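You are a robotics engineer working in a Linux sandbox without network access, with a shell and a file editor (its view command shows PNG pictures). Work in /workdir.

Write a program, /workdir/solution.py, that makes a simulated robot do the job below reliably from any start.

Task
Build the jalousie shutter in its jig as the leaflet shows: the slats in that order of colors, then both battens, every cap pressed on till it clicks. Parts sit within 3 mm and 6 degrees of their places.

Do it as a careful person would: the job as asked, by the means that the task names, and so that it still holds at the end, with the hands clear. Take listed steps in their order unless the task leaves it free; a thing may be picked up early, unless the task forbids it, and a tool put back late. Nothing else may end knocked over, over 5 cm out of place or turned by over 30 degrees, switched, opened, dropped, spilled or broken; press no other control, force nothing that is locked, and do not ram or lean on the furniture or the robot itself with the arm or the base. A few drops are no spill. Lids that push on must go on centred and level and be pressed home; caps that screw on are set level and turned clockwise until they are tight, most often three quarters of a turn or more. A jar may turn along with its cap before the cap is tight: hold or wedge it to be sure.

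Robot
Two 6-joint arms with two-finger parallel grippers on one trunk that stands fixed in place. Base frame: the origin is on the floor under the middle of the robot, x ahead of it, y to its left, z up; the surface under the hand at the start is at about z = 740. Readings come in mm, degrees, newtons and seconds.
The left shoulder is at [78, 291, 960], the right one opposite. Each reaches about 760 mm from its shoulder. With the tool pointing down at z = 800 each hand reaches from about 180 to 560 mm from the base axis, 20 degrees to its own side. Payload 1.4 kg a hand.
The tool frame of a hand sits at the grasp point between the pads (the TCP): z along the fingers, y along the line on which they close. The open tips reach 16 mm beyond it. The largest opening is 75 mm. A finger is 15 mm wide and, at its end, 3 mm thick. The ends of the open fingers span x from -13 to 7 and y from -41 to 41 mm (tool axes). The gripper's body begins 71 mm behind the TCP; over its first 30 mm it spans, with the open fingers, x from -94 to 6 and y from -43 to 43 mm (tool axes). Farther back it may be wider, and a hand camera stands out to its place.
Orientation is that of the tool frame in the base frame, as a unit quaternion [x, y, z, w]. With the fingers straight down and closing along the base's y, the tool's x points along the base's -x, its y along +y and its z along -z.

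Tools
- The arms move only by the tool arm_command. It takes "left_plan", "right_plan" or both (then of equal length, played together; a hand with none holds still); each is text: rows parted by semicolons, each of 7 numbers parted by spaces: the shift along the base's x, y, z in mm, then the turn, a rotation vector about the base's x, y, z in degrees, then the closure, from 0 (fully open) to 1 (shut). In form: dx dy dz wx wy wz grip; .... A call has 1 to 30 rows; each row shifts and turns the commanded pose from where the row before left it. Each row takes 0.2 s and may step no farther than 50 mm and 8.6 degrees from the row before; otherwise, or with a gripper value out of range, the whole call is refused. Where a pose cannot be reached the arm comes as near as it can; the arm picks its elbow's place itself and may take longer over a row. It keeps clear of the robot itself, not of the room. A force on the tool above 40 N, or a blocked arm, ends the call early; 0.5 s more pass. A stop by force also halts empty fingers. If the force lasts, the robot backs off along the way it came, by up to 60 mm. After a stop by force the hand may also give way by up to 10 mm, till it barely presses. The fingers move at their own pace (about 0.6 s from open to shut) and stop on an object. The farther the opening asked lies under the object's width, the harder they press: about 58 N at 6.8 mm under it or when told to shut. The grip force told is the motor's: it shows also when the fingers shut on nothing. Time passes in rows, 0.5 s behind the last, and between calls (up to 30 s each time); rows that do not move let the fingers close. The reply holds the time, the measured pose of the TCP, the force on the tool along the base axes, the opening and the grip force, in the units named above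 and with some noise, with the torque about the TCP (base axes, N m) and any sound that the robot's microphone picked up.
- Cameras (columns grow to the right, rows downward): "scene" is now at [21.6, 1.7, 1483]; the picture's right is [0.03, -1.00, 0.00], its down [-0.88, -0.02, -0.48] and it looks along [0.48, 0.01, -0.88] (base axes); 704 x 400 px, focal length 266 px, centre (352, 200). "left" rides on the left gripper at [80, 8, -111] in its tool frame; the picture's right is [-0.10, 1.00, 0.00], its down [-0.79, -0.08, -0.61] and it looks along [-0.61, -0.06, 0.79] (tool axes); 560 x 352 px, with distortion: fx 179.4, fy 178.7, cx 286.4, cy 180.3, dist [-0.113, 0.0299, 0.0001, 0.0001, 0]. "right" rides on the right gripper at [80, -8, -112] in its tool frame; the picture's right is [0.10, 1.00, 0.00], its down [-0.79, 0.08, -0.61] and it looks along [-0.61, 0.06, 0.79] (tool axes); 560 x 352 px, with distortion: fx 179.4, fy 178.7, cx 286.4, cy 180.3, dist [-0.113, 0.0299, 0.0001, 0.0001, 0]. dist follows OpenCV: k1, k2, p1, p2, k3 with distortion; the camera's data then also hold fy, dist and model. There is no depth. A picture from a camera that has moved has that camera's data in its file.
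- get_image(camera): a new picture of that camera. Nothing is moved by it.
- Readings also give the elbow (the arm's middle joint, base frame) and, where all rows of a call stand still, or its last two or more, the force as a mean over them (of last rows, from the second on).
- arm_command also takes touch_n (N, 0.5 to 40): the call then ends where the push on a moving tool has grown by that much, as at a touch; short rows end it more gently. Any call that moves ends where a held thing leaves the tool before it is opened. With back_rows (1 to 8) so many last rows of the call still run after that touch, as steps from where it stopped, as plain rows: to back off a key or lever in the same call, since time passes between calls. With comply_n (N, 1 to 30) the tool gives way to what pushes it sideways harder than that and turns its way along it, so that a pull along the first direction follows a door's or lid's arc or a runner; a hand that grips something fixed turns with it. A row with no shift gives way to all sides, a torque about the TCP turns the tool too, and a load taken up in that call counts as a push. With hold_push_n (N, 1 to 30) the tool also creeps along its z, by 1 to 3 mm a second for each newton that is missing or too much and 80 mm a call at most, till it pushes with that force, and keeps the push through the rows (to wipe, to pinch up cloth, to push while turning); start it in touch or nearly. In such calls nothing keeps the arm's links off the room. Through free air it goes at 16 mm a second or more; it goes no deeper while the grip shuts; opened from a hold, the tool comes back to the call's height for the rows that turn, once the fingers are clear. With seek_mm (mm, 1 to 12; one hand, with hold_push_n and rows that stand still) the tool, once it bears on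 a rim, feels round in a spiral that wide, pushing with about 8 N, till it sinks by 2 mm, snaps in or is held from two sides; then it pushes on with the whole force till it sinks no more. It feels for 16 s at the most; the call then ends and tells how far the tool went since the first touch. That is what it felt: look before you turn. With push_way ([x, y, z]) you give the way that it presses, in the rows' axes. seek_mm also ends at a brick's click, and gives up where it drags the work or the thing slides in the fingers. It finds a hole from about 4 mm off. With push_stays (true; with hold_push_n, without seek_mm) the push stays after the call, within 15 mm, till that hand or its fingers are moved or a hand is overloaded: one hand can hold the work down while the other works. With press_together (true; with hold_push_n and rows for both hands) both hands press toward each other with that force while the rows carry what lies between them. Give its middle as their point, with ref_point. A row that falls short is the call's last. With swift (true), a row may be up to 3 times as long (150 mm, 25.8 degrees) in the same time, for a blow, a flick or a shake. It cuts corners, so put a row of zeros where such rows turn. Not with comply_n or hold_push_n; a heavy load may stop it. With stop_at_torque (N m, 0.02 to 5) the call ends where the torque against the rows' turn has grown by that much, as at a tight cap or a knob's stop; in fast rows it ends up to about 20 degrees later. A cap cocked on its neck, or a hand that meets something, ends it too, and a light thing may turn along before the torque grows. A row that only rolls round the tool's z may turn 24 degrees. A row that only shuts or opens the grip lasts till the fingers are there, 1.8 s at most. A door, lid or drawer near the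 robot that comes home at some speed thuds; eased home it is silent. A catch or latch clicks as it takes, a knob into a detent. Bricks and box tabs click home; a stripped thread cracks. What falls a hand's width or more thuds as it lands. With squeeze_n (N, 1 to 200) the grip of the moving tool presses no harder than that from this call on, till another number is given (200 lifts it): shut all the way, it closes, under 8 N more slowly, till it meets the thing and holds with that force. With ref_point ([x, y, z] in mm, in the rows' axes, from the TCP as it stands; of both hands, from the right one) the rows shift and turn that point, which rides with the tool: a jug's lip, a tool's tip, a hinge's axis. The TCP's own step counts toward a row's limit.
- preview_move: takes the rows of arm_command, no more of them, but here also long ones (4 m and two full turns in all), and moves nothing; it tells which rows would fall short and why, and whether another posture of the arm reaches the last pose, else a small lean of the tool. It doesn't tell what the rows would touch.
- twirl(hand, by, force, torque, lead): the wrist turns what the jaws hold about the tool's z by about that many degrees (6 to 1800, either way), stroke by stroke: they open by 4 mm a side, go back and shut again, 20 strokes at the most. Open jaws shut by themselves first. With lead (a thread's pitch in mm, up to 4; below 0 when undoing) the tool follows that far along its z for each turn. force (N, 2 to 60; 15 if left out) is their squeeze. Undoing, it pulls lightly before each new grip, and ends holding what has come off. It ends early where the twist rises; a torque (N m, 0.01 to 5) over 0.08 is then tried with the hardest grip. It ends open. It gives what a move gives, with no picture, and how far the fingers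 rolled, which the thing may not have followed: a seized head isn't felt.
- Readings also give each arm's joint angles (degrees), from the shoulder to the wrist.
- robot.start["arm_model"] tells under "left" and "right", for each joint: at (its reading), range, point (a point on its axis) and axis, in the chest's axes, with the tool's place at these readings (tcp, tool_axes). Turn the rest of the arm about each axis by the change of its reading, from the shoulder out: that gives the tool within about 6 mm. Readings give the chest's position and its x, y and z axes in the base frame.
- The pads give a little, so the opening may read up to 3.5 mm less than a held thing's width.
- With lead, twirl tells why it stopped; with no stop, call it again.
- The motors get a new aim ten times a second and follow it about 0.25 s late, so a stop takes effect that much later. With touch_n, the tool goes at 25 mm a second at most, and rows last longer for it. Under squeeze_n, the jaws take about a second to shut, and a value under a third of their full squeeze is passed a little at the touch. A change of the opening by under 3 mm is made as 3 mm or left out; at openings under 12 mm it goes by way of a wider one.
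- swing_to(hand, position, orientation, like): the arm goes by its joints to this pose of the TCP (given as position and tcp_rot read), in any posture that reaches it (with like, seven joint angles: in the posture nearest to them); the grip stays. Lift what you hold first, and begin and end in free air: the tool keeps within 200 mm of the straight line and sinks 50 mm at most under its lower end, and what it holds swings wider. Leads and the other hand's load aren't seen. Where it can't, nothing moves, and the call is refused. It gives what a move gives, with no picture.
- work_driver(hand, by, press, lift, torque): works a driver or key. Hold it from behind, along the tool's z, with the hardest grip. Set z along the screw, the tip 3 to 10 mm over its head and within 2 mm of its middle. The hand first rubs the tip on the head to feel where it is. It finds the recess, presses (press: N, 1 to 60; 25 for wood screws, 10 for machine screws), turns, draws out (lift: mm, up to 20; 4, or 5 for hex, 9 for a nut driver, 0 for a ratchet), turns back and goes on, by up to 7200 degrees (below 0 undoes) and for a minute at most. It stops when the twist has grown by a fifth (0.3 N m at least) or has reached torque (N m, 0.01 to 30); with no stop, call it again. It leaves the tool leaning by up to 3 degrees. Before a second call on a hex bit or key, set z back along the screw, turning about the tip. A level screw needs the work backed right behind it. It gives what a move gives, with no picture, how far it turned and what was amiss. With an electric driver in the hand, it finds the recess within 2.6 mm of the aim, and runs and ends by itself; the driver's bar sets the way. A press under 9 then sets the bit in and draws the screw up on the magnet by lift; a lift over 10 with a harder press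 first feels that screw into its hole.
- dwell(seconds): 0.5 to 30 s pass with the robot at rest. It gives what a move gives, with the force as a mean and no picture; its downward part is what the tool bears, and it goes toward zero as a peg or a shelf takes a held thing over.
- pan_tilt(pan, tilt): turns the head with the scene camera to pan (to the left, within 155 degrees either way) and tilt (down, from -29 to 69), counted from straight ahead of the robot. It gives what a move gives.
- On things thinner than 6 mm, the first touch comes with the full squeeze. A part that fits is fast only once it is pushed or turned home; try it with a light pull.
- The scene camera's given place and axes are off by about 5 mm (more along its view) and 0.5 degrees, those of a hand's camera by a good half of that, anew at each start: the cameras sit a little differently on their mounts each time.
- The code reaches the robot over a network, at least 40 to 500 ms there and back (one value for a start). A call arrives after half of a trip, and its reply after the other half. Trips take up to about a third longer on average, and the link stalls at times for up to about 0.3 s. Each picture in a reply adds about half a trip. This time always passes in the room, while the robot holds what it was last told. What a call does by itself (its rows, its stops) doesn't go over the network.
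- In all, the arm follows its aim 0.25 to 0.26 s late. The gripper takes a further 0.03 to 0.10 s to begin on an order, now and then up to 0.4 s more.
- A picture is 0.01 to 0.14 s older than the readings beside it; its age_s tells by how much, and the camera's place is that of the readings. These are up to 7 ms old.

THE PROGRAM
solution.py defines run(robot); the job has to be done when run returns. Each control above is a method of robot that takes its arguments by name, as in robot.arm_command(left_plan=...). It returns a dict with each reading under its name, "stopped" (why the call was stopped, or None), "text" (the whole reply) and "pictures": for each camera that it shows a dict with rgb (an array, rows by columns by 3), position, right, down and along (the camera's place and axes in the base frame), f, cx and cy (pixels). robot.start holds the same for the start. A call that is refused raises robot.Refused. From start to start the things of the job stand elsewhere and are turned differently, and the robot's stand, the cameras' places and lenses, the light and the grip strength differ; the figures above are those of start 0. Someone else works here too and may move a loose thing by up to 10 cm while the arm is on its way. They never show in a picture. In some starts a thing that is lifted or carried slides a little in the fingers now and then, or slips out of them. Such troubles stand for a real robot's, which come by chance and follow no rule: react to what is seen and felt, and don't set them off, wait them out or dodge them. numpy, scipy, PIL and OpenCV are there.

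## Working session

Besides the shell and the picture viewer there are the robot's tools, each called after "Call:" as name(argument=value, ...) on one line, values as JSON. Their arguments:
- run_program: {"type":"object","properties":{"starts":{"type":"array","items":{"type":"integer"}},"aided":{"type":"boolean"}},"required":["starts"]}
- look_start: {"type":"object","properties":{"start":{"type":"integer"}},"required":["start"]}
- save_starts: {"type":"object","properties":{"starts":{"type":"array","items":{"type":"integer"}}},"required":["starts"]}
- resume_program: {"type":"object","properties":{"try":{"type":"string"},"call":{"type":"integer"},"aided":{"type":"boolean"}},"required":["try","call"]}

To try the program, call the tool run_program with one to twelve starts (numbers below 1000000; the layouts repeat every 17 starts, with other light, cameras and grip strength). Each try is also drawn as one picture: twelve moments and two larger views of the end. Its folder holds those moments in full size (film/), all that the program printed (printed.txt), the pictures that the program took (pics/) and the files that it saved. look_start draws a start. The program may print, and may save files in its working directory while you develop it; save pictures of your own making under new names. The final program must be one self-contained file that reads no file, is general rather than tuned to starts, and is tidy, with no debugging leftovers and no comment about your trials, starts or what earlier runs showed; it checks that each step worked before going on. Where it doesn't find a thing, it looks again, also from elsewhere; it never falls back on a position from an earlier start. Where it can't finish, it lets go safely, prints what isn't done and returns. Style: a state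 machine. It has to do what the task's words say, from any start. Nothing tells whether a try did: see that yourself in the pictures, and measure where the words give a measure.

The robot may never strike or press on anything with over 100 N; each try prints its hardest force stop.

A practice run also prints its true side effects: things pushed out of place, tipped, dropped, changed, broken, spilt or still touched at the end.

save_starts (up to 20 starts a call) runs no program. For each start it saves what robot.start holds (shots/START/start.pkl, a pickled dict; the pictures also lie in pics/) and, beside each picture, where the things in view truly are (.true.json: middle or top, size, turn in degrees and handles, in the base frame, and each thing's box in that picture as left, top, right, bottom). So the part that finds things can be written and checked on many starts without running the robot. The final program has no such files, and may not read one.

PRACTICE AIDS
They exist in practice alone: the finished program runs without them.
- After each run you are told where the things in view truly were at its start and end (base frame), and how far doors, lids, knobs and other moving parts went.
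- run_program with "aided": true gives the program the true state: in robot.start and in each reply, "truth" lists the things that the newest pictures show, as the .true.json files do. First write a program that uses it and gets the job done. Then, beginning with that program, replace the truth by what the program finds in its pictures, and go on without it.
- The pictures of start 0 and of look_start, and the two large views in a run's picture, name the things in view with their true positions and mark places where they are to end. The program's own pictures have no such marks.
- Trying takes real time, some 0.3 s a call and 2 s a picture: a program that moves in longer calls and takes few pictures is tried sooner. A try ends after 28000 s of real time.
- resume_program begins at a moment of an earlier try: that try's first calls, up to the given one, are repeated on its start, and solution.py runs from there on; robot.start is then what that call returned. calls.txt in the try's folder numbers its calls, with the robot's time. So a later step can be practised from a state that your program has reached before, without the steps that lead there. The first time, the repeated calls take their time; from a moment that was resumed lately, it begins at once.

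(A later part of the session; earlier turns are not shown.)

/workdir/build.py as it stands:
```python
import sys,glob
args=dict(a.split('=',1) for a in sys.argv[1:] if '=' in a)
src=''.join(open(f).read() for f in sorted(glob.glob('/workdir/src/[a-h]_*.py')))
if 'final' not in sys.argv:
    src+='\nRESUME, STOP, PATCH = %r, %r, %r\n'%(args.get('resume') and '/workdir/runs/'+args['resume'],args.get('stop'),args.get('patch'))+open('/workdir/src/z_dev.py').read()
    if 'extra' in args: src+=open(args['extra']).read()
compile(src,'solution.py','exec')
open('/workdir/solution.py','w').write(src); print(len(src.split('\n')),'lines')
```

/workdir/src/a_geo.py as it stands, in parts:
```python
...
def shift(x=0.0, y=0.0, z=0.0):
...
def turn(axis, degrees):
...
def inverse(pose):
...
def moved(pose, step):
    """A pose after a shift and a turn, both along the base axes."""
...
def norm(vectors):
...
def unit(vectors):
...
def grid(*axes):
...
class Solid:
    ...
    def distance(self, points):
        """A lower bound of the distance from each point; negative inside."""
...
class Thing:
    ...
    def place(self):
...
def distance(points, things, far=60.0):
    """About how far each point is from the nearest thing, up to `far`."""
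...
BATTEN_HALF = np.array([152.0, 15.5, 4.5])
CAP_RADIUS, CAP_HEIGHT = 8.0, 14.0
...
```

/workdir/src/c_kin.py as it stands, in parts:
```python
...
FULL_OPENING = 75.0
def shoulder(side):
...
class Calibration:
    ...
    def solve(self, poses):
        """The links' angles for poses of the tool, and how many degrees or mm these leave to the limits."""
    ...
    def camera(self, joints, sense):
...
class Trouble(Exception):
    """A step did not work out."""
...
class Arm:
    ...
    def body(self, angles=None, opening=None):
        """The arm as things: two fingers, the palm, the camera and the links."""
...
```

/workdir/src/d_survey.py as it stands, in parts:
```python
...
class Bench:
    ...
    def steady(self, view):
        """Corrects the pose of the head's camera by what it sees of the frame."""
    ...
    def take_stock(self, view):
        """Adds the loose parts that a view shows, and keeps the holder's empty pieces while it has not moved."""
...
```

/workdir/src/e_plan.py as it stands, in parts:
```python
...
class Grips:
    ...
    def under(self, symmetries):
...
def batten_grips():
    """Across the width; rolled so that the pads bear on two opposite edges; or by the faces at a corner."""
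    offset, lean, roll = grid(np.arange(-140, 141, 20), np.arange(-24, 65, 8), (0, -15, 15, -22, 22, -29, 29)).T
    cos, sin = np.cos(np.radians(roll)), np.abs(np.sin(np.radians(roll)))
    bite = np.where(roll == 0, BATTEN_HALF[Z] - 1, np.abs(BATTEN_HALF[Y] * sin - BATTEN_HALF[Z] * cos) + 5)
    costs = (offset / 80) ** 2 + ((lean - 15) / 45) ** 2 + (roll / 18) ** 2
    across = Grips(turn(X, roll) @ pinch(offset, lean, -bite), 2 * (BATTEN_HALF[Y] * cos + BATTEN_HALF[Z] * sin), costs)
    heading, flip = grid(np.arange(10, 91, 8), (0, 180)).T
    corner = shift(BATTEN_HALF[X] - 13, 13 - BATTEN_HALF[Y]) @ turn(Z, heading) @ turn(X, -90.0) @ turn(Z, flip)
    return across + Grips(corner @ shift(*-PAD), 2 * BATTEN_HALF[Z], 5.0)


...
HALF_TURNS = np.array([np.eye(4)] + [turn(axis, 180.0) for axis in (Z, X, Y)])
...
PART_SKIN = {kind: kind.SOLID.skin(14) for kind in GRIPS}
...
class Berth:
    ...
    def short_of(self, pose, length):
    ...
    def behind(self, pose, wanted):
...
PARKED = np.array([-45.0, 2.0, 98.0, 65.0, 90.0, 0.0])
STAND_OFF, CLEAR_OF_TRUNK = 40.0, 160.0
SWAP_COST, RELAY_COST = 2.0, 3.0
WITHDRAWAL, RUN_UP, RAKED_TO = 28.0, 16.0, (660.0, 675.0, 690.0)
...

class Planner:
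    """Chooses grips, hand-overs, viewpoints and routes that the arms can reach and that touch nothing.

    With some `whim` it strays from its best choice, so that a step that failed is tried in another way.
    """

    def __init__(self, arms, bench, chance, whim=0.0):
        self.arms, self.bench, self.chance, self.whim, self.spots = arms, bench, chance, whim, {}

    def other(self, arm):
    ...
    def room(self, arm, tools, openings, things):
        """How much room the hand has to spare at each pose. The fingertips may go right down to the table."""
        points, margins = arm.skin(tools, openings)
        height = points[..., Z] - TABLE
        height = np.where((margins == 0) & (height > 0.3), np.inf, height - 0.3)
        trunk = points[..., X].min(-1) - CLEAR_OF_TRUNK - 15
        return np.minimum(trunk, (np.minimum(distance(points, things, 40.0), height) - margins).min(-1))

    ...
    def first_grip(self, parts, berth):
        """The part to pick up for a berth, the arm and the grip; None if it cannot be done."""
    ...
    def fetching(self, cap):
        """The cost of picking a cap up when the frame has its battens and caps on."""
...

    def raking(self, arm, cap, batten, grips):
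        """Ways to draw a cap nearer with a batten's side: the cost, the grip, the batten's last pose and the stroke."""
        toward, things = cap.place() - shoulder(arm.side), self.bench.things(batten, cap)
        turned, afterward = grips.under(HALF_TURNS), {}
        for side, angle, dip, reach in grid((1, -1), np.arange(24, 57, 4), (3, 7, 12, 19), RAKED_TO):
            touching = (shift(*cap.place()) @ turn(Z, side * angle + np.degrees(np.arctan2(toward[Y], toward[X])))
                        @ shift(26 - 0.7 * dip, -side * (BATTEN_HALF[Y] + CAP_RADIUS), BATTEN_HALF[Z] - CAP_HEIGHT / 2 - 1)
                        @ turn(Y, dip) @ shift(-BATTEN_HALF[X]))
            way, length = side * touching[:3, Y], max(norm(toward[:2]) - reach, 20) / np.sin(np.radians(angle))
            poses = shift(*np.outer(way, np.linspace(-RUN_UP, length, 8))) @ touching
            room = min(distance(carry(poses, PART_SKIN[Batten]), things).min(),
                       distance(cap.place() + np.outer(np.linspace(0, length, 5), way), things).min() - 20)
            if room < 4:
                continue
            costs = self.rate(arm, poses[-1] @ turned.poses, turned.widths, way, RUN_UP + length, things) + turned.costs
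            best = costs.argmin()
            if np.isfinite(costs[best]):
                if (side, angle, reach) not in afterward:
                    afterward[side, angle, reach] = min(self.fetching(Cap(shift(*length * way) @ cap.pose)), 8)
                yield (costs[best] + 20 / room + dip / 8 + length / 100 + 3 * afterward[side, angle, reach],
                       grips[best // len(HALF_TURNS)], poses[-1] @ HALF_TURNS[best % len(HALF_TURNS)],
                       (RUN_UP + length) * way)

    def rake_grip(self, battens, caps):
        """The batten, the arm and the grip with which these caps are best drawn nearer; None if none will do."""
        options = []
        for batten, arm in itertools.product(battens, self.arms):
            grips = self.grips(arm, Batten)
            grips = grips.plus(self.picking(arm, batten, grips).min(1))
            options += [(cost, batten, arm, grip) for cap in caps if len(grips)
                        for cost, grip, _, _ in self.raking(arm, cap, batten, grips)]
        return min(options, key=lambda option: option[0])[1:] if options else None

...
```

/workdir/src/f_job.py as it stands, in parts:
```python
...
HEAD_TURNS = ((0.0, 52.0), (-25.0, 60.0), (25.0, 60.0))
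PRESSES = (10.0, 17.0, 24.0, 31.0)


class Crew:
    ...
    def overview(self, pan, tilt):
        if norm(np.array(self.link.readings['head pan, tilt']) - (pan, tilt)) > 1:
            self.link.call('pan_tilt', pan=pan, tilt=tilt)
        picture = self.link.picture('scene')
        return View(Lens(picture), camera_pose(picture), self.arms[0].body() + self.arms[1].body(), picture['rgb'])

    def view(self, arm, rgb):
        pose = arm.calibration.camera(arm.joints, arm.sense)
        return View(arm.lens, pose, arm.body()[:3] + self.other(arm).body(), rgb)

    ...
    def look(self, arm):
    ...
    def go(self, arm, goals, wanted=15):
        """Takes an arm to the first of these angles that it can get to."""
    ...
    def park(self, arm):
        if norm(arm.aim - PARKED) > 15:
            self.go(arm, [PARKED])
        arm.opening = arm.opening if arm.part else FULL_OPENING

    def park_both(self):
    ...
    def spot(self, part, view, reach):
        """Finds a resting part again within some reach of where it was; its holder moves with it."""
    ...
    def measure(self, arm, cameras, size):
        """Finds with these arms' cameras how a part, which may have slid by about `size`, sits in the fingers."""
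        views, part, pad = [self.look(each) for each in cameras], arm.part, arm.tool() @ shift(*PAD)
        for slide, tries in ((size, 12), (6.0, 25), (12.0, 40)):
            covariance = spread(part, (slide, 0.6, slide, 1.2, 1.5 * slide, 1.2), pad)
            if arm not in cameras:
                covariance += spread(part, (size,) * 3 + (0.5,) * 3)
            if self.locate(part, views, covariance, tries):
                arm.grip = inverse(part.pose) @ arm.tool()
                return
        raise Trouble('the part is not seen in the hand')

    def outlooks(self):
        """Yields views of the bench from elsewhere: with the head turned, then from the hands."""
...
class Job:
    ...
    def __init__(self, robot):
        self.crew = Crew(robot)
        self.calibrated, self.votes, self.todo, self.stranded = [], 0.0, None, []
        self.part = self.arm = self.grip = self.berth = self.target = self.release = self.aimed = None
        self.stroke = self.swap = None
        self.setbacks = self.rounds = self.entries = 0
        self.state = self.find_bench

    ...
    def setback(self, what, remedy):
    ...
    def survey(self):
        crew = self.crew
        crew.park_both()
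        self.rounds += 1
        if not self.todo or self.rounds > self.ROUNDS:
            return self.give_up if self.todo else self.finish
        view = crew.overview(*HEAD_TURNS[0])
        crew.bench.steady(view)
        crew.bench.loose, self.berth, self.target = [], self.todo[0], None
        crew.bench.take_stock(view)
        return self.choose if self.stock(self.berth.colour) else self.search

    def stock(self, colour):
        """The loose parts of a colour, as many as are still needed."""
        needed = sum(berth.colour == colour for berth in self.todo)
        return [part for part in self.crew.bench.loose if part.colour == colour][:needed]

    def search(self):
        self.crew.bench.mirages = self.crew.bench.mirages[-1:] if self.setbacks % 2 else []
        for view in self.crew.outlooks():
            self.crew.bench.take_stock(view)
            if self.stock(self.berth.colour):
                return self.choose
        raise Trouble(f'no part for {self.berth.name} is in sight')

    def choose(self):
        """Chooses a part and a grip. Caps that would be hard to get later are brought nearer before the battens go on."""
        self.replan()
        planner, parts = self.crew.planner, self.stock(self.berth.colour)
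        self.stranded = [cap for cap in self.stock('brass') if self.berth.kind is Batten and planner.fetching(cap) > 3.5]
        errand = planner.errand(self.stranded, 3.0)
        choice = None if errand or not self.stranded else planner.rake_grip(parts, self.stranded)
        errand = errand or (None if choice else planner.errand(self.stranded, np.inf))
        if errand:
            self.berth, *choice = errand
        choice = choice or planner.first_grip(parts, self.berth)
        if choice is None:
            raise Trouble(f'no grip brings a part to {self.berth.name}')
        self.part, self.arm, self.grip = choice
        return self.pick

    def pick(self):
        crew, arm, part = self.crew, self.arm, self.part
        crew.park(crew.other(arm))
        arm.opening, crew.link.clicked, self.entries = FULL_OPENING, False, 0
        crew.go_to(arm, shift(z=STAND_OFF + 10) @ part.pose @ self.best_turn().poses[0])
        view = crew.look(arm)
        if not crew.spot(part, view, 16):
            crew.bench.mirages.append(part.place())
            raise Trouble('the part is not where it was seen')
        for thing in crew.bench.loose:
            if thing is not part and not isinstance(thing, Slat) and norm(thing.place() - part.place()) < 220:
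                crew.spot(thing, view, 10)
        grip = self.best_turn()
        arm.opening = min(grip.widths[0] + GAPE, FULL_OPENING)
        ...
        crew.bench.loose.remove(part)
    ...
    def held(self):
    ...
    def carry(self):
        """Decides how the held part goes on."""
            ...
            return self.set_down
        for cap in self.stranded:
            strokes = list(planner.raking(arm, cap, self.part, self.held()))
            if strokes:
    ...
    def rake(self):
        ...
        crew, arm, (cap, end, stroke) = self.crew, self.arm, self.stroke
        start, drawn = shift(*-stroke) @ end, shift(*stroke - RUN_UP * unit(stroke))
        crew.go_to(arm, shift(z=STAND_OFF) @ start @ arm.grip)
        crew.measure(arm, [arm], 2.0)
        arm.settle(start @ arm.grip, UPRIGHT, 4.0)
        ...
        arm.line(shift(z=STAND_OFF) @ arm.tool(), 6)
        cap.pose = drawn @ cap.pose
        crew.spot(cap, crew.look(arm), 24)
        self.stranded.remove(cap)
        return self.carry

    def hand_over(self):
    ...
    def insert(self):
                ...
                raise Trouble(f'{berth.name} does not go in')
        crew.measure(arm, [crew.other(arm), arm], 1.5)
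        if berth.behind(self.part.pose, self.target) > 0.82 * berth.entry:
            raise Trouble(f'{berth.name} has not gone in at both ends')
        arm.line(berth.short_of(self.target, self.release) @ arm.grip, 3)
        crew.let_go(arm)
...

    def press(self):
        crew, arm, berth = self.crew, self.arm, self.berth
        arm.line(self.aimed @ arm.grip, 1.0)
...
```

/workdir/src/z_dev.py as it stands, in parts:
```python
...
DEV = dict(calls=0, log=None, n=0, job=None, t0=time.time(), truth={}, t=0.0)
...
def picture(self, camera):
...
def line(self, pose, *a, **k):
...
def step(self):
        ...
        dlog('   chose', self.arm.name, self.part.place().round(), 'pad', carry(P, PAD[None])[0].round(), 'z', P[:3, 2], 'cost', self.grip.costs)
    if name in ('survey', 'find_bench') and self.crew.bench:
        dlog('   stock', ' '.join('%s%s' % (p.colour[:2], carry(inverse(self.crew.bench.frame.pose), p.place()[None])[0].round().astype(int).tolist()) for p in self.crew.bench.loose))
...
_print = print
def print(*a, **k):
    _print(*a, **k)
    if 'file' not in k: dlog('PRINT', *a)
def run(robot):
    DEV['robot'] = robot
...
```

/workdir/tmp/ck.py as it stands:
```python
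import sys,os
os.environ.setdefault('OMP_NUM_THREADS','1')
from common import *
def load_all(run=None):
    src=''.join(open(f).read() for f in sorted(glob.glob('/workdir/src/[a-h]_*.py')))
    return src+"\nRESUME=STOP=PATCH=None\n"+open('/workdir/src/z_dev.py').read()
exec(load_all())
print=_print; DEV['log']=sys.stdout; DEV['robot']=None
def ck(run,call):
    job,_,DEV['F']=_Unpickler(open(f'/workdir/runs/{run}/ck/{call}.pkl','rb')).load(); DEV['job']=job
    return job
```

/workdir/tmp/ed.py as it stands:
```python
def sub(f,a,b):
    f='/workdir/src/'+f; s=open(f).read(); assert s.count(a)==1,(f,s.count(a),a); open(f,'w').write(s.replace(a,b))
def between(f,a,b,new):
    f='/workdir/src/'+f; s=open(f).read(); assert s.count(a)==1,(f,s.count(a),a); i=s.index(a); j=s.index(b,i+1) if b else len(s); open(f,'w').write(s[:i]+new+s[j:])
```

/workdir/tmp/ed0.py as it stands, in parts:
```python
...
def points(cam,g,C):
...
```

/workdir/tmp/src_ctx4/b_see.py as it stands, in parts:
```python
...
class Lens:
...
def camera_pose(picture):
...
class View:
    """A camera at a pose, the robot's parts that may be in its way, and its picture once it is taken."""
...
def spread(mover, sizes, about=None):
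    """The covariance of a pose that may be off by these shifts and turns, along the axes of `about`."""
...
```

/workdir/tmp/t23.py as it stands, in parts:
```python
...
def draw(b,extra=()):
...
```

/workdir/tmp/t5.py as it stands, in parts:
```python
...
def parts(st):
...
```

```bash
cd /workdir/tmp && cat > t32.py <<'E'
exec(open('t23.py').read().split("if __name__")[0].split('\n',1)[1])
exec(open('ck.py').read())
job=ck('015_start7',317); P=job.crew.planner; arm=job.arm; cap=job.stranded[0]
print(cap.place())
print(len(list(P.raking(arm,cap,job.part,job.held()))))
toward, things = cap.place() - shoulder(arm.side), P.bench.things(cap)
turned=job.held().under(HALF_TURNS)
for side, angle, dip, reach in grid((1, -1), np.arange(16, 57, 8), (3, 12, 19), (675,)):
    touching = (shift(*cap.place()) @ turn(Z, side * angle + np.degrees(np.arctan2(toward[Y], toward[X])))
                @ shift(26 - 0.7 * dip, -side * (BATTEN_HALF[Y] + CAP_RADIUS), BATTEN_HALF[Z] - CAP_HEIGHT / 2 - 1)
                @ turn(Y, dip) @ shift(-BATTEN_HALF[X]))
    way, length = side * touching[:3, Y], max(norm(toward[:2]) - reach, 20) / np.sin(np.radians(angle))
    poses = shift(*np.outer(way, np.linspace(-RUN_UP, length, 8))) @ touching
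    ds={type(t).__name__:round(distance(carry(poses, PART_SKIN[Batten]), [t]).min()) for t in things}
    r2=distance(cap.place() + np.outer(np.linspace(0, length, 5), way), things).min() - 20
    tools=poses[:,None]@turned.poses
    sl=arm.calibration.solve(tools)[1].min(0)
    k=sl.argmax()
    print(side,angle,dip,'len %d'%length,{k:v for k,v in ds.items() if v<15},'cap %d'%r2,'slack %.0f'%sl[k],'room %.0f'%P.room(arm,tools[:,k],31.,things).min())
cv2.imwrite('z.png',cv2.resize(draw(job.crew.bench),None,fx=1.6,fy=1.6))
E
python3 t32.py
```

```text
Traceback (most recent call last):
  File "/workdir/tmp/t32.py", line 1, in <module>
    exec(open('t23.py').read().split("if __name__")[0].split('\n',1)[1])
         ~~~~~~~~~~~~~~~~~~~~~~~~~~~~~~~~~~~~~~~~~~~~~~~~~~~~~~~~~~~^^^
IndexError: list index out of range
```

View /workdir/tmp/z.png

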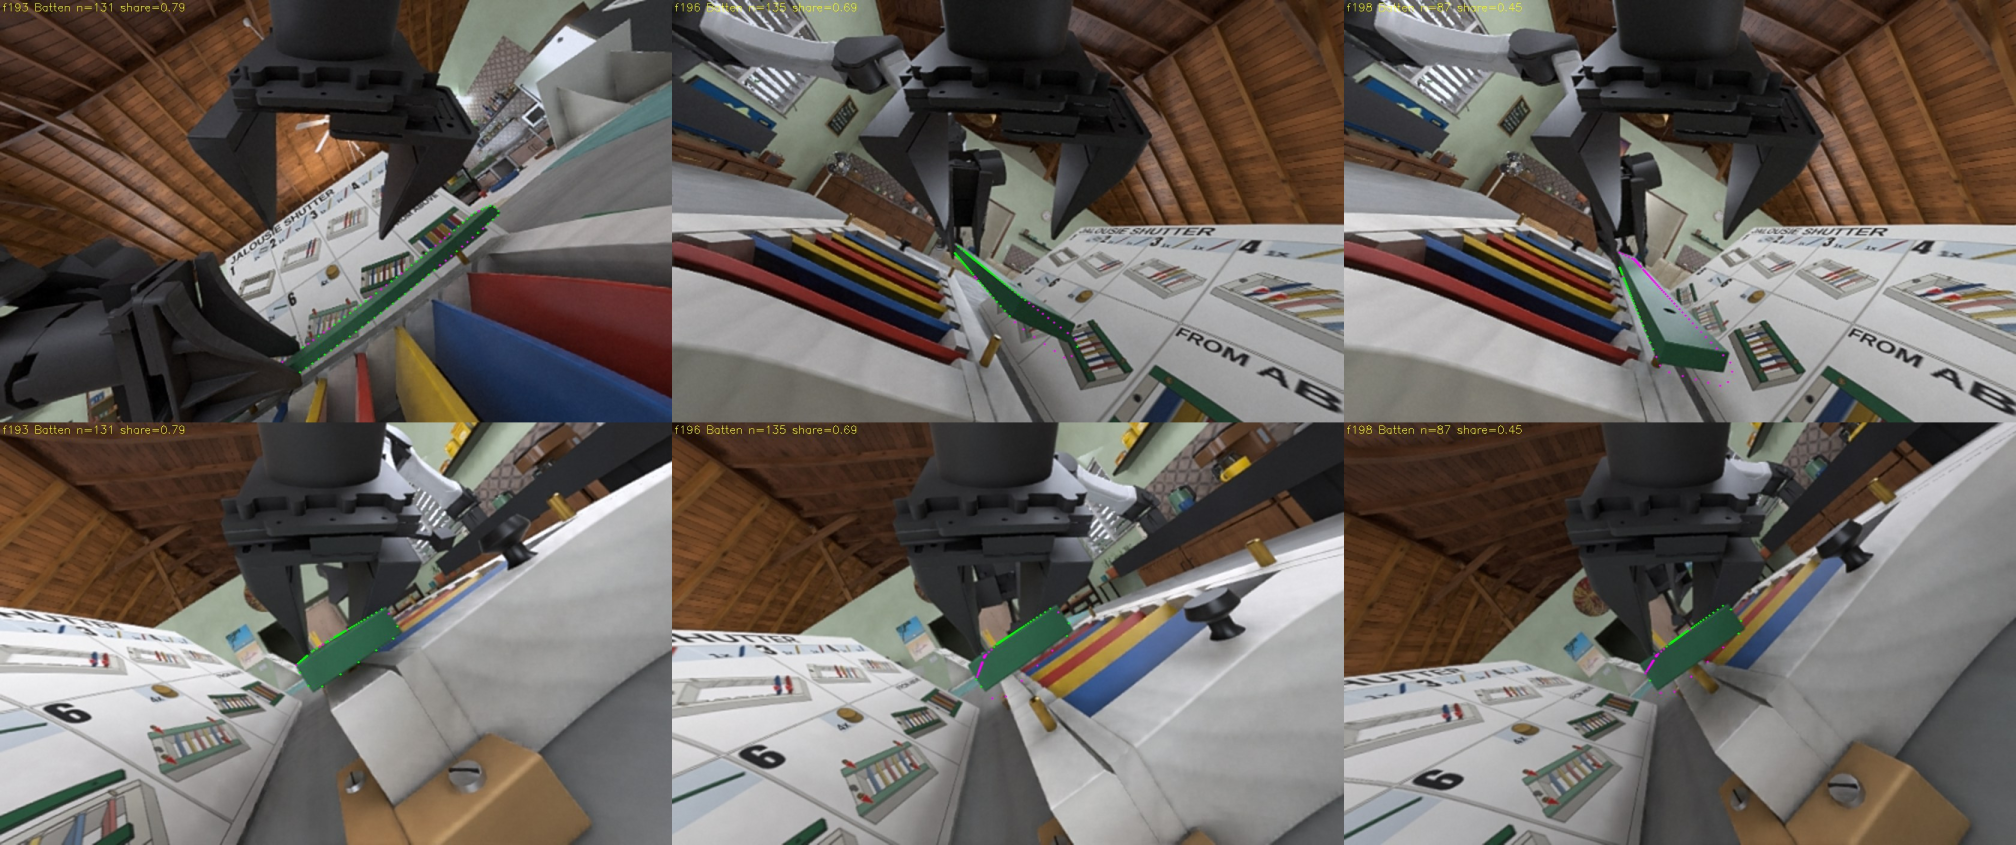

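```bash
cd /workdir/tmp && sed -n '2,9p' t23.py > draw.py && sed -i '1s/.*/exec(open("draw.py").read())/' t32.py && python3 t32.py
```

```text
Traceback (most recent call last):
  File "/workdir/tmp/t32.py", line 3, in <module>
    job=ck('015_start7',317); P=job.crew.planner; arm=job.arm; cap=job.stranded[0]
                                                                   ~~~~~~~~~~~~^^^
IndexError: list index out of range
```

```bash
cd /workdir/tmp && sed -i 's/cap=job.stranded\[0\]/cap=max(job.stock("brass"),key=lambda c:c.place()[0])/' t32.py && python3 t32.py
```

```text
[ 803.08 -318.61  746.75]
0
1.0 16.0 3.0 len 247 {'Frame': -12, 'Jig': -5, 'Leaflet': 6, 'Batten': 6, 'Cap': 5} cap 6 slack 29 room 1
1.0 16.0 12.0 len 247 {'Frame': -16, 'Pins': 7, 'Jig': 1, 'Leaflet': 11} cap 6 slack 40 room 13
1.0 16.0 19.0 len 247 {'Frame': -15, 'Jig': 5} cap 6 slack 54 room 30
1.0 24.0 3.0 len 167 {'Frame': -5, 'Jig': -4, 'Batten': 3, 'Cap': -1} cap 6 slack 28 room 6
1.0 24.0 12.0 len 167 {'Frame': -14, 'Jig': -2} cap 6 slack 40 room 30
1.0 24.0 19.0 len 167 {'Frame': -15, 'Jig': 0} cap 6 slack 49 room 30
1.0 32.0 3.0 len 128 {'Jig': -2, 'Batten': 4, 'Cap': -2} cap -11 slack 40 room 6
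1.0 32.0 12.0 len 128 {'Jig': -5} cap -11 slack 50 room 30
1.0 32.0 19.0 len 128 {'Jig': 0} cap -11 slack 25 room 30
1.0 40.0 3.0 len 106 {'Jig': 11, 'Batten': 4, 'Cap': -5} cap -12 slack 27 room 6
1.0 40.0 12.0 len 106 {'Jig': 7} cap -12 slack 5 room 30
1.0 40.0 19.0 len 106 {'Jig': 10} cap -12 slack -18 room 30
1.0 48.0 3.0 len 91 {'Batten': 3, 'Cap': -5} cap -7 slack -32 room 6
1.0 48.0 12.0 len 91 {} cap -7 slack -47 room 30
1.0 48.0 19.0 len 91 {} cap -7 slack -64 room 30
1.0 56.0 3.0 len 82 {'Batten': 4, 'Cap': -1} cap 7 slack -93 room 7
1.0 56.0 12.0 len 82 {} cap 7 slack -101 room 30
1.0 56.0 19.0 len 82 {} cap 7 slack -112 room 30
-1.0 16.0 3.0 len 247 {'Frame': -14, 'Jig': -5, 'Batten': -1, 'Cap': -4} cap 40 slack 27 room -13
-1.0 16.0 12.0 len 247 {'Frame': -4, 'Jig': 10, 'Cap': 6} cap 40 slack 39 room 13
-1.0 16.0 19.0 len 247 {'Frame': 9, 'Cap': 14} cap 40 slack 52 room 30
-1.0 24.0 3.0 len 167 {'Frame': -14, 'Jig': -6, 'Cap': -4} cap 29 slack 29 room -15
-1.0 24.0 12.0 len 167 {'Frame': -9, 'Jig': 10, 'Cap': 1} cap 29 slack 41 room 13
-1.0 24.0 19.0 len 167 {'Frame': 4, 'Cap': 8} cap 29 slack 45 room 30
-1.0 32.0 3.0 len 128 {'Frame': -14, 'Jig': -6, 'Cap': 14} cap 11 slack 42 room -15
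-1.0 32.0 12.0 len 128 {'Frame': -9, 'Pins': 8, 'Jig': 10, 'Cap': 13} cap 11 slack 38 room 10
-1.0 32.0 19.0 len 128 {'Frame': 4, 'Pins': 7, 'Cap': 14} cap 11 slack 11 room 30
-1.0 40.0 3.0 len 106 {'Frame': -15, 'Jig': -5} cap 14 slack 7 room -16
-1.0 40.0 12.0 len 106 {'Frame': -9, 'Pins': 6, 'Jig': 10} cap 14 slack -13 room 11
-1.0 40.0 19.0 len 106 {'Frame': 4, 'Pins': 0} cap 14 slack -34 room 30
-1.0 48.0 3.0 len 91 {'Frame': -12, 'Jig': -6} cap 25 slack -53 room -7
-1.0 48.0 12.0 len 91 {'Frame': -9, 'Pins': 6, 'Jig': 10} cap 25 slack -66 room 10
-1.0 48.0 19.0 len 91 {'Frame': 4, 'Pins': 1} cap 25 slack -81 room 30
-1.0 56.0 3.0 len 82 {'Frame': -15, 'Jig': -6} cap 38 slack -114 room -16
-1.0 56.0 12.0 len 82 {'Frame': -11, 'Pins': 6, 'Jig': 10} cap 38 slack -120 room 10
-1.0 56.0 19.0 len 82 {'Frame': 4, 'Pins': 0} cap 38 slack -129 room 30
```

```bash
cd /workdir && cp -r src tmp/src_ctx5 && python3 - <<'E'
exec(open('tmp/ed.py').read())
# trunk
sub('e_plan.py','''STAND_OFF, CLEAR_OF_TRUNK = 40.0, 160.0
''','''STAND_OFF = 40.0
''')
sub('e_plan.py','''class Planner:
''','''def off_trunk(points):
    """How far a cloud of points keeps from the trunk and the shoulders."""
    return np.maximum(points[..., X] - 160.0, np.abs(points[..., Y]) - 400.0).min(-1)


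class Planner:
''')
sub('e_plan.py','''        trunk = points[..., X].min(-1) - CLEAR_OF_TRUNK - 15
        return np.minimum(trunk, (np''','''        return np.minimum(off_trunk(points) - 15, (np''')
sub('e_plan.py','''        trunk = points[..., X].min(-1) - CLEAR_OF_TRUNK
''','''        trunk = off_trunk(points)
''')
# batten grips
sub('e_plan.py','(0, -15, 15, -22, 22, -29, 29)','(0, -15, 15, -21, 21)')
sub('e_plan.py','+ (roll / 18) ** 2','+ (roll / 11) ** 2')
sub('e_plan.py','2 * BATTEN_HALF[Z], 5.0)','2 * BATTEN_HALF[Z], 3.0)')
# rake
sub('e_plan.py','def raking(self, arm, cap, batten, grips):','def raking(self, arm, cap, batten, grips, least_room):')
sub('e_plan.py','np.arange(24, 57, 4), (3, 7, 12, 19), RAKED_TO','np.arange(16, 57, 4), (3, 7, 12, 18, 24), RAKED_TO')
sub('e_plan.py','shift(26 - 0.7 * dip, -side','shift(26 - 0.55 * dip, -side')
sub('e_plan.py','if room < 4:','if room < least_room:')
sub('e_plan.py','self.raking(arm, cap, batten, grips)]','self.raking(arm, cap, batten, grips, 7)]')
sub('f_job.py','planner.raking(arm, cap, self.part, self.held()))','planner.raking(arm, cap, self.part, self.held(), 1))')
sub('f_job.py','''        for cap in self.stranded:
            strokes''','''        self.stranded = [cap for cap in self.stranded if self.rakes < 4 and planner.fetching(cap) > HARD_TO_GET]
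        for cap in self.stranded:
            strokes''')
sub('f_job.py','''        start, drawn = shift(*-stroke) @ end, shift(*stroke - RUN_UP * unit(stroke))
''','''        start, drawn = shift(*-stroke) @ end, shift(*stroke - RUN_UP * unit(stroke))
        self.rakes += 1
''')
sub('f_job.py','''        cap.pose = drawn @ cap.pose
        crew.spot(cap, crew.look(arm), 24)
        self.stranded.remove(cap)
        return self.carry
''','''        arm.haven, cap.pose = None, drawn @ cap.pose
        crew.park_both()
        self.stranded = [cap for cap in self.take_stock() if isinstance(cap, Cap)]
        return self.carry
''')
sub('f_job.py','''        view = crew.overview(*HEAD_TURNS[0])
        crew.bench.steady(view)
        crew.bench.loose, self.berth, self.target = [], self.todo[0], None
        crew.bench.take_stock(view)
        return self.choose if self.stock(self.berth.colour) else self.search
''','''        self.berth, self.target = self.todo[0], None
        crew.take_stock()
        return self.choose if self.stock(self.berth.colour) else self.search
''')
sub('f_job.py','''        self.stranded = [cap for cap in self.take_stock() if isinstance(cap, Cap)]
''','''        crew.take_stock()
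        self.stranded = self.stock('brass')
''')
sub('f_job.py','''    def view(self, arm, rgb):
''','''    def take_stock(self):
        """Finds the loose parts anew with the head's camera."""
        view = self.overview(*HEAD_TURNS[0])
        self.bench.steady(view)
        self.bench.loose = []
        self.bench.take_stock(view)

    def view(self, arm, rgb):
''')
sub('f_job.py','''        return View(Lens(picture), camera_pose(picture), self.arms[0].body() + self.arms[1].body(), picture['rgb'])
''','''        robot = [thing for arm in self.arms for thing in arm.body() + [arm.part] if thing]
        return View(Lens(picture), camera_pose(picture), robot, picture['rgb'])
''')
sub('f_job.py','''PRESSES = (10.0, 17.0, 24.0, 31.0)
''','''PRESSES = (10.0, 17.0, 24.0, 31.0)
HARD_TO_GET = 3.5
''')
sub('f_job.py','self.setbacks = self.rounds = self.entries = 0','self.setbacks = self.rounds = self.entries = self.rakes = 0')
sub('f_job.py','arm.opening, crew.link.clicked, self.entries = FULL_OPENING, False, 0','arm.opening, crew.link.clicked, self.entries, self.rakes = FULL_OPENING, False, 0, 0')
sub('f_job.py','''        self.stranded = [cap for cap in self.stock('brass') if self.berth.kind is Batten and planner.fetching(cap) > 3.5]
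''','''        caps = self.stock('brass') if self.berth.kind is Batten else []
        self.stranded = [cap for cap in caps if planner.fetching(cap) > HARD_TO_GET]
''')
sub('f_job.py','''        if choice is None:
            raise Trouble(f'no grip brings a part to {self.berth.name}')
''','''        if choice is None:
            return self.setback(f'no grip brings a part to {self.berth.name}', self.search)
''')
sub('f_job.py','''        needed = sum(berth.colour == colour for berth in self.todo)
''','''        needed = sum(berth.colour == colour for berth in self.todo) + self.setbacks // 2
''')
sub('f_job.py','"""The loose parts of a colour, as many as are still needed."""','"""The loose parts of a colour: as many as are still needed, and less clear ones after setbacks."""')
between('f_job.py','    def search(self):','    def choose(self):','''    def search(self):
        """Looks from elsewhere for another part that might do."""
        bench, known = self.crew.bench, self.stock(self.berth.colour)
        bench.mirages = bench.mirages[-1:] if self.setbacks % 2 else []
        for view in self.crew.outlooks():
            bench.take_stock(view)
            if self.stock(self.berth.colour) != known:
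                return self.choose
        raise Trouble(f'no part for {self.berth.name} is in sight')

''')
sub('f_job.py','''        if norm(arm.aim - PARKED) > 15:
            self.go(arm, [PARKED])
''','''        if norm(arm.aim - PARKED) > 25:
            self.go(arm, [PARKED, *PARKED + 20 * unit(self.chance.normal(size=(12, 6)))])
''')
sub('f_job.py','''            covariance = spread(part, (slide, 0.6, slide, 1.2, 1.5 * slide, 1.2), pad)
''','''            roll = max(1.2, 0.5 * slide)
            covariance = spread(part, (slide, 0.6, slide, roll, 1.5 * slide, roll), pad)
''')
between('f_job.py','''        crew.measure(arm, [crew.other(arm), arm], 1.5)
''','''        arm.line(berth.short_of(self.target, self.release)''','''        if not self.has_entered():
            self.swing_in()
            if not self.has_entered():
                raise Trouble(f'{berth.name} has not gone in at both ends')
''')
sub('f_job.py','''    def press(self):
''','''    def has_entered(self):
        self.crew.measure(self.arm, [self.crew.other(self.arm), self.arm], 1.5)
        return self.berth.behind(self.part.pose, self.target) < 0.82 * self.berth.entry

    def swing_in(self):
        """Swings the part to and fro about its deeper end, so that the other end finds its way in."""
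        ends = carry(self.part.pose, grid((-0.72, 0.72), (0,), (0,)) * self.part.SOLID.extent)
        pivot = shift(*ends[(ends @ self.berth.way).argmax()])
        tool = inverse(pivot) @ self.berth.short_of(self.target, self.berth.stops[-1]) @ self.arm.grip
        for angle in (2.0, -2.0, 0.0):
            self.arm.line(moved(pivot, np.r_[0, 0, 0, angle * self.berth.way]) @ tool, 1.0)

    def press(self):
''')
sub('z_dev.py','''def print(*a, **k):
    _print(*a, **k)
''','''def print(*a, **k):
    seen = DEV.setdefault('said', {}); seen[a] = seen.get(a, 0) + 1
    if 'file' in k or (seen[a] < 3 and 'leaflet shows' not in str(a[0])): _print(*a, **k)
''')
sub('z_dev.py','''    seen = DEV.setdefault('said', {}); seen[a] = seen.get(a, 0) + 1
    if 'file' in k or (seen[a]''','''    if 'file' in k: return _print(*a, **k)
    seen = DEV.setdefault('said', {}); seen[a] = seen.get(a, 0) + 1
    if (seen[a]''')
sub('z_dev.py',"if name in ('survey', 'find_bench') and","if name in ('survey', 'find_bench', 'rake', 'search') and")
E
cat tmp/t13.py
```

```text
from common import *
exec(load_src('a_geo','b_see','c_kin','d_survey','e_plan'))
class R: pass
def setup(s):
    L=survey_log(s); l=[l for l in L if l['name']=='get_image']; p=l[0]['r']['pictures']['scene']; v=View(Lens(p),camera_pose(p),[],p['rgb'])
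    rob=R(); rob.start=dict(l[0]['state'],pictures={x['kw']['camera']:x['r']['pictures'][x['kw']['camera']] for x in l})
    link=Link(rob); arms=[Arm(link,'left'),Arm(link,'right')]
    b=Bench(v); b.take_stock(v)
    order=[SLAT_COLOURS[k] for k in b.read_order(v).argmax(1)]
    d=shift(*np.r_[np.round((b.frame.place()[:2]-(545,30))/50)*50+(545,30)-b.frame.place()[:2],0])
    for t in b.things(): t.pose=d@t.pose
    for a in arms: a.aim=a.joints=PARKED
    return b,arms,Planner(arms,b,np.random.default_rng(1)),order
def desc(g):
    P=g.poses[0]; pad=carry(P,PAD[None])[0]
    if g.widths[0]==9: return 'FACE'
    return 'x%.0f l%.0f r%.0f'%(pad[0],np.degrees(np.arcsin(P[0,2])),np.degrees(np.arcsin(P[2,1])))
if __name__=='__main__':
  for s in map(int,sys.argv[1:]):
    b,arms,pl,order=setup(s); line='== %d %s %s'%(s,b.frame.place()[:2],''.join(type(p).__name__[0] for p in b.loose)); T=time.time()
    todo=berths(b.frame,order)
    for berth in todo:
        parts=[p for p in b.loose if p.colour==berth.colour][:4]; pl.spots={}; txt=''
        aw=[c for c in b.loose if berth.kind is Batten and isinstance(c,Cap) and pl.fetching(c)>3.5]
        for cap in aw[:]:
            c=min(pl.picking(a,cap,pl.grips(a,Cap)).min() for a in arms)
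            if c<4.5: txt+='FETCH(%.1f %s) '%(c,cap.place()[:2].round()); cap.pose=b.frame.pose@shift(-200,-90,7); aw.remove(cap)
        o=aw and pl.rake_grip(parts,aw)
        if aw: txt+='aw%s '%[c.place()[:2].round().tolist() for c in aw]
        if o:
            for cap in aw:
                c,_,tool,stroke=min(pl.raking(o[1],cap,o[0],o[2]),key=lambda x:x[0],default=(np.inf,)*4)
                if np.isfinite(c): cap.pose=shift(*stroke-16*unit(stroke))@cap.pose; txt+='RAKE(%.1f %s f%.1f -> r%.0f) '%(c,stroke[:2].round(),pl.fetching(cap),norm((cap.place()-shoulder(1))[:2]))
        o=o or pl.first_grip(parts,berth,arms); part=o[0] if o else parts[0]
        if o is None: line+='\n   '+berth.name+' IMPOSSIBLE %s'%[p.place().round() for p in parts]; part.pose=berth.home; b.loose.remove(part); b.fitted.append(part); continue
        arm,g=o[1:]; b.loose.remove(part); arm.part,arm.grip,arm.width=part,g.poses[0],g.widths[0]; txt+=f'{arm.name[0].upper()} {desc(g)}'
        for hop in range(3):
            pc=pl.placing(arm,berth,Grips(arm.grip,arm.width,0.))[0]
            h=None if berth.kind is Cap or pc.min()<5 else (pl.hand_over(arm,berth,1) or (None if np.isfinite(pc.min()) else pl.hand_over(arm,berth,2)))
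            if h is None or pc.min()<h[0]+1: txt+=' p%.1f@%s'%(pc.min(),berth.releases[pc.min(0).argmin()]); break
            arm.part=None; arm=pl.other(arm); arm.part,arm.grip,arm.width=part,h[1].poses[0],h[1].widths[0]; txt+=f' ->{arm.name[0].upper()} {desc(h[1])}'
        arm.part=None; part.pose=berth.home; b.fitted.append(part)
        line+=('\n   ' if berth.name in('slat 1','the far batten','cap 1') else ' | ')+'%.0f '%g.costs[0]+txt
    print(line,'%.0fs'%(time.time()-T),flush=True)
```

```bash
cd /workdir/tmp && python3 - <<'E'
s=open('t13.py').read()
s=s.replace("c,_,tool,stroke=min(pl.raking(o[1],cap,o[0],o[2]),","c,_,tool,stroke=min(pl.raking(o[1],cap,o[0],o[2],1),").replace("pl.first_grip(parts,berth,arms)","pl.first_grip(parts,berth)")
s=s.replace("        parts=[p for p in b.loose if p.colour==berth.colour][:4]; pl.spots={}; txt=''\n","        parts=[p for p in b.loose if p.colour==berth.colour][:4]; pl.spots={}; txt=''\n        if berth.kind is Slat and 'S' not in os.environ: parts[0].pose=berth.home; b.loose.remove(parts[0]); b.fitted.append(parts[0]); continue\n")
s=s.replace("('slat 1','the far batten','cap 1')","('slat 1',)").replace("from common import *","import os\nfrom common import *")
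open('t13.py','w').write(s)
E
export OMP_NUM_THREADS=1; (python3 t13.py 0 1 2 3 4 5 6 7 > a.txt 2>&1 &  python3 t13.py 8 9 10 11 12 13 14 15 16 > b.txt 2>&1; wait); cat a.txt b.txt | cut -c1-420
```

```text
== 0 [545.  80.] SSSSSSBBCCCC | 9 R x-40 l32 r0 ->L x60 l-40 r15 p1.9@2 | 2 R x-20 l32 r0 p1.3@5 | 3 R x0 l40 r0 p1.5@0 | 2 L x0 l35 r0 p1.1@0 | 2 R x0 l20 r0 p1.1@0 | 3 R x0 l45 r0 p1.2@0 3s
== 1 [545. 180.] SSSSSSBBCCCC | 9 R x-20 l32 r0 ->L x20 l32 r-15 p2.1@2 | 3 R x-20 l48 r0 p1.4@5 | 3 L x0 l46 r0 p1.0@0 | 4 L x0 l54 r0 p1.0@0 | 2 R x0 l25 r0 p1.2@0 | 6 R x0 l25 r0 pinf@0 4s
== 2 [545.  80.] SSSSSSBBCCCC | 9 R x40 l24 r0 ->L x-20 l40 r-15 p2.2@2 | 2 R x-20 l40 r0 p1.2@5 | 3 R x0 l40 r0 p1.4@0 | 2 L x0 l35 r0 p1.1@0 | 2 R x0 l20 r0 p1.1@0 | 2 L x0 l35 r0 p1.1@0 4s
== 3 [595. 130.] SSSSSSBBCCCC | 2 aw[[774.0, -265.0], [768.0, -176.0]] RAKE(7.4 [-68.  98.] f0.8 -> r666) RAKE(12.1 [ -33. -185.] f1.0 -> r679) R x-40 l48 r0 ->L FACE p3.5@12 | 3 R x-40 l48 r0 p1.5@5 | 4 L x0 l51 r0 p1.6@0 | 6 R x0 l20 r0 pinf@0 | 3 R x0 l49 r0 p1.0@0 | 6 R x0 l55 r0 p2.5@0 7s
== 4 [595. 130.] SSSSSSBBCCCCC | 10 FETCH(3.8 [ 751. -139.]) R x20 l8 r0 ->L FACE p3.6@12 | 2 L x0 l40 r0 p1.3@5 | 4 L x0 l51 r0 p1.6@0 | 3 L x0 l40 r0 p1.3@0 | 2 L x0 l25 r0 p1.1@0 | 6 R x0 l30 r0 pinf@0 3s
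== 5 [595.  30.] SSSSSSBBCCCC | 10 R x0 l16 r0 ->L FACE p3.1@12 | 2 R x-20 l40 r0 p1.3@5 | 3 R x0 l48 r0 p1.3@0 | 7 R x0 l20 r0 pinf@0 | 2 R x0 l25 r0 p1.1@0 | 3 R x0 l45 r0 p1.2@0 2s
== 6 [545. -20.] SSSSSSBBCCCC | 9 FETCH(2.4 [ 719. -121.]) R x-40 l32 r0 ->L x60 l-56 r15 p2.0@2 | 2 R x0 l24 r0 p1.3@5 | 2 R x0 l35 r0 p1.2@0 | 2 L x0 l40 r0 p1.1@0 | 2 R x0 l20 r0 p1.1@0 | 2 L x0 l25 r0 p1.0@0 4s
== 7 [595. -70.] SSSSSSBBCCCC | 4 aw[[796.0, -322.0]] RAKE(15.6 [ -89. -184.] f1.0 -> r682) R x-120 l48 r0 ->L FACE p3.1@12 | 2 R x0 l24 r0 p1.4@5 | 3 R x0 l45 r0 p1.1@0 | 6 R x0 l55 r0 p2.9@0 | 2 R x0 l25 r0 p1.0@0 | 4 R x0 l51 r0 p1.0@0 4s
== 8 [545.  80.] SSSSSSBBCCCC | 9 R x-40 l40 r0 ->L x60 l-40 r15 p2.0@2 | 2 R x-20 l40 r0 p1.2@5 | 3 R x0 l40 r0 p1.5@0 | 2 L x0 l35 r0 p1.1@0 | 2 L x0 l20 r0 p1.2@0 | 3 L x0 l48 r0 p1.2@0 4s
== 9 [645. -20.] SSSSSSBBCCCC | 10 L x0 l24 r0 ->R FACE p3.5@12 | 3 R x-20 l48 r0 p1.6@5 | 4 R x0 l53 r0 p1.8@0 | 9 R x0 l15 r0 pinf@0 | 2 R x0 l25 r0 p1.1@0 | 5 R x0 l54 r0 p1.0@0 2s
== 10 [545.  80.] SSSSSSBBCCCCC | 9 R x-40 l40 r0 ->L x60 l-40 r15 p2.0@2 | 2 R x-20 l32 r0 p1.3@5 | 3 R x0 l40 r0 p1.4@0 | 2 L x0 l35 r0 p1.1@0 | 2 R x0 l25 r0 p1.0@0 | 3 R x0 l45 r0 p1.2@0 3s
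== 11 [545. 180.] SSSSSSBBCCCC | 9 R x40 l24 r0 ->L x-20 l24 r-15 p2.1@2 | 4 R x-100 l40 r0 p1.3@5 | 2 L x0 l40 r0 p1.2@0 | 2 L x0 l40 r0 p1.0@0 | 2 R x0 l30 r0 p1.0@0 | 3 L x0 l45 r0 p1.2@0 3s
== 12 [545.  30.] SSSSSSBBCCCCC | 9 aw[[479.0, 191.0]] R x-40 l32 r0 ->L x60 l-48 r15 p1.9@2 | 2 aw[[479.0, 191.0]] R x0 l24 r0 p1.4@5 | 2 R x0 l40 r0 p1.1@0 | 2 L x0 l35 r0 p1.2@0 | 2 R x0 l20 r0 p1.1@0 | 3 R x0 l35 r0 p1.2@0 6s
== 13 [545.  80.] SSSSSSBBCCCCC | 9 R x20 l24 r0 ->L x-40 l40 r-15 p2.2@10 | 2 R x-20 l32 r0 p1.3@5 | 3 R x0 l40 r0 p1.5@0 | 2 L x0 l35 r0 p1.1@0 | 2 R x0 l20 r0 p1.1@0 | 2 L x0 l20 r0 p1.0@0 4s
== 14 [545.  80.] SSSSSSBBCCCC | 9 R x40 l24 r0 ->L x-20 l40 r-15 p2.2@2 | 2 R x-20 l32 r0 p1.3@5 | 3 R x0 l40 r0 p1.4@0 | 3 L x0 l50 r0 p1.0@0 | 2 R x0 l25 r0 p1.0@0 | 3 R x0 l45 r0 p1.2@0 3s
== 15 [595.  30.] SSSSSSBBCCCC | 10 R x0 l24 r0 ->L FACE p3.5@12 | 2 R x-20 l40 r0 p1.3@5 | 3 R x0 l48 r0 p1.3@0 | 3 L x0 l46 r0 p1.2@0 | 2 R x0 l20 r0 p1.1@0 | 3 R x0 l45 r0 p1.2@0 2s
== 16 [595.  30.] SSSSSSBBCCCC | 10 R x0 l24 r0 ->L FACE p3.1@12 | 3 R x-40 l48 r0 p1.3@5 | 3 R x0 l48 r0 p1.3@0 | 3 L x0 l45 r0 p1.2@0 | 2 R x0 l20 r0 p1.1@0 | 3 R x0 l45 r0 p1.1@0 2s
```

```bash
cd /workdir && python3 build.py
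```

```text
2267 lines
```

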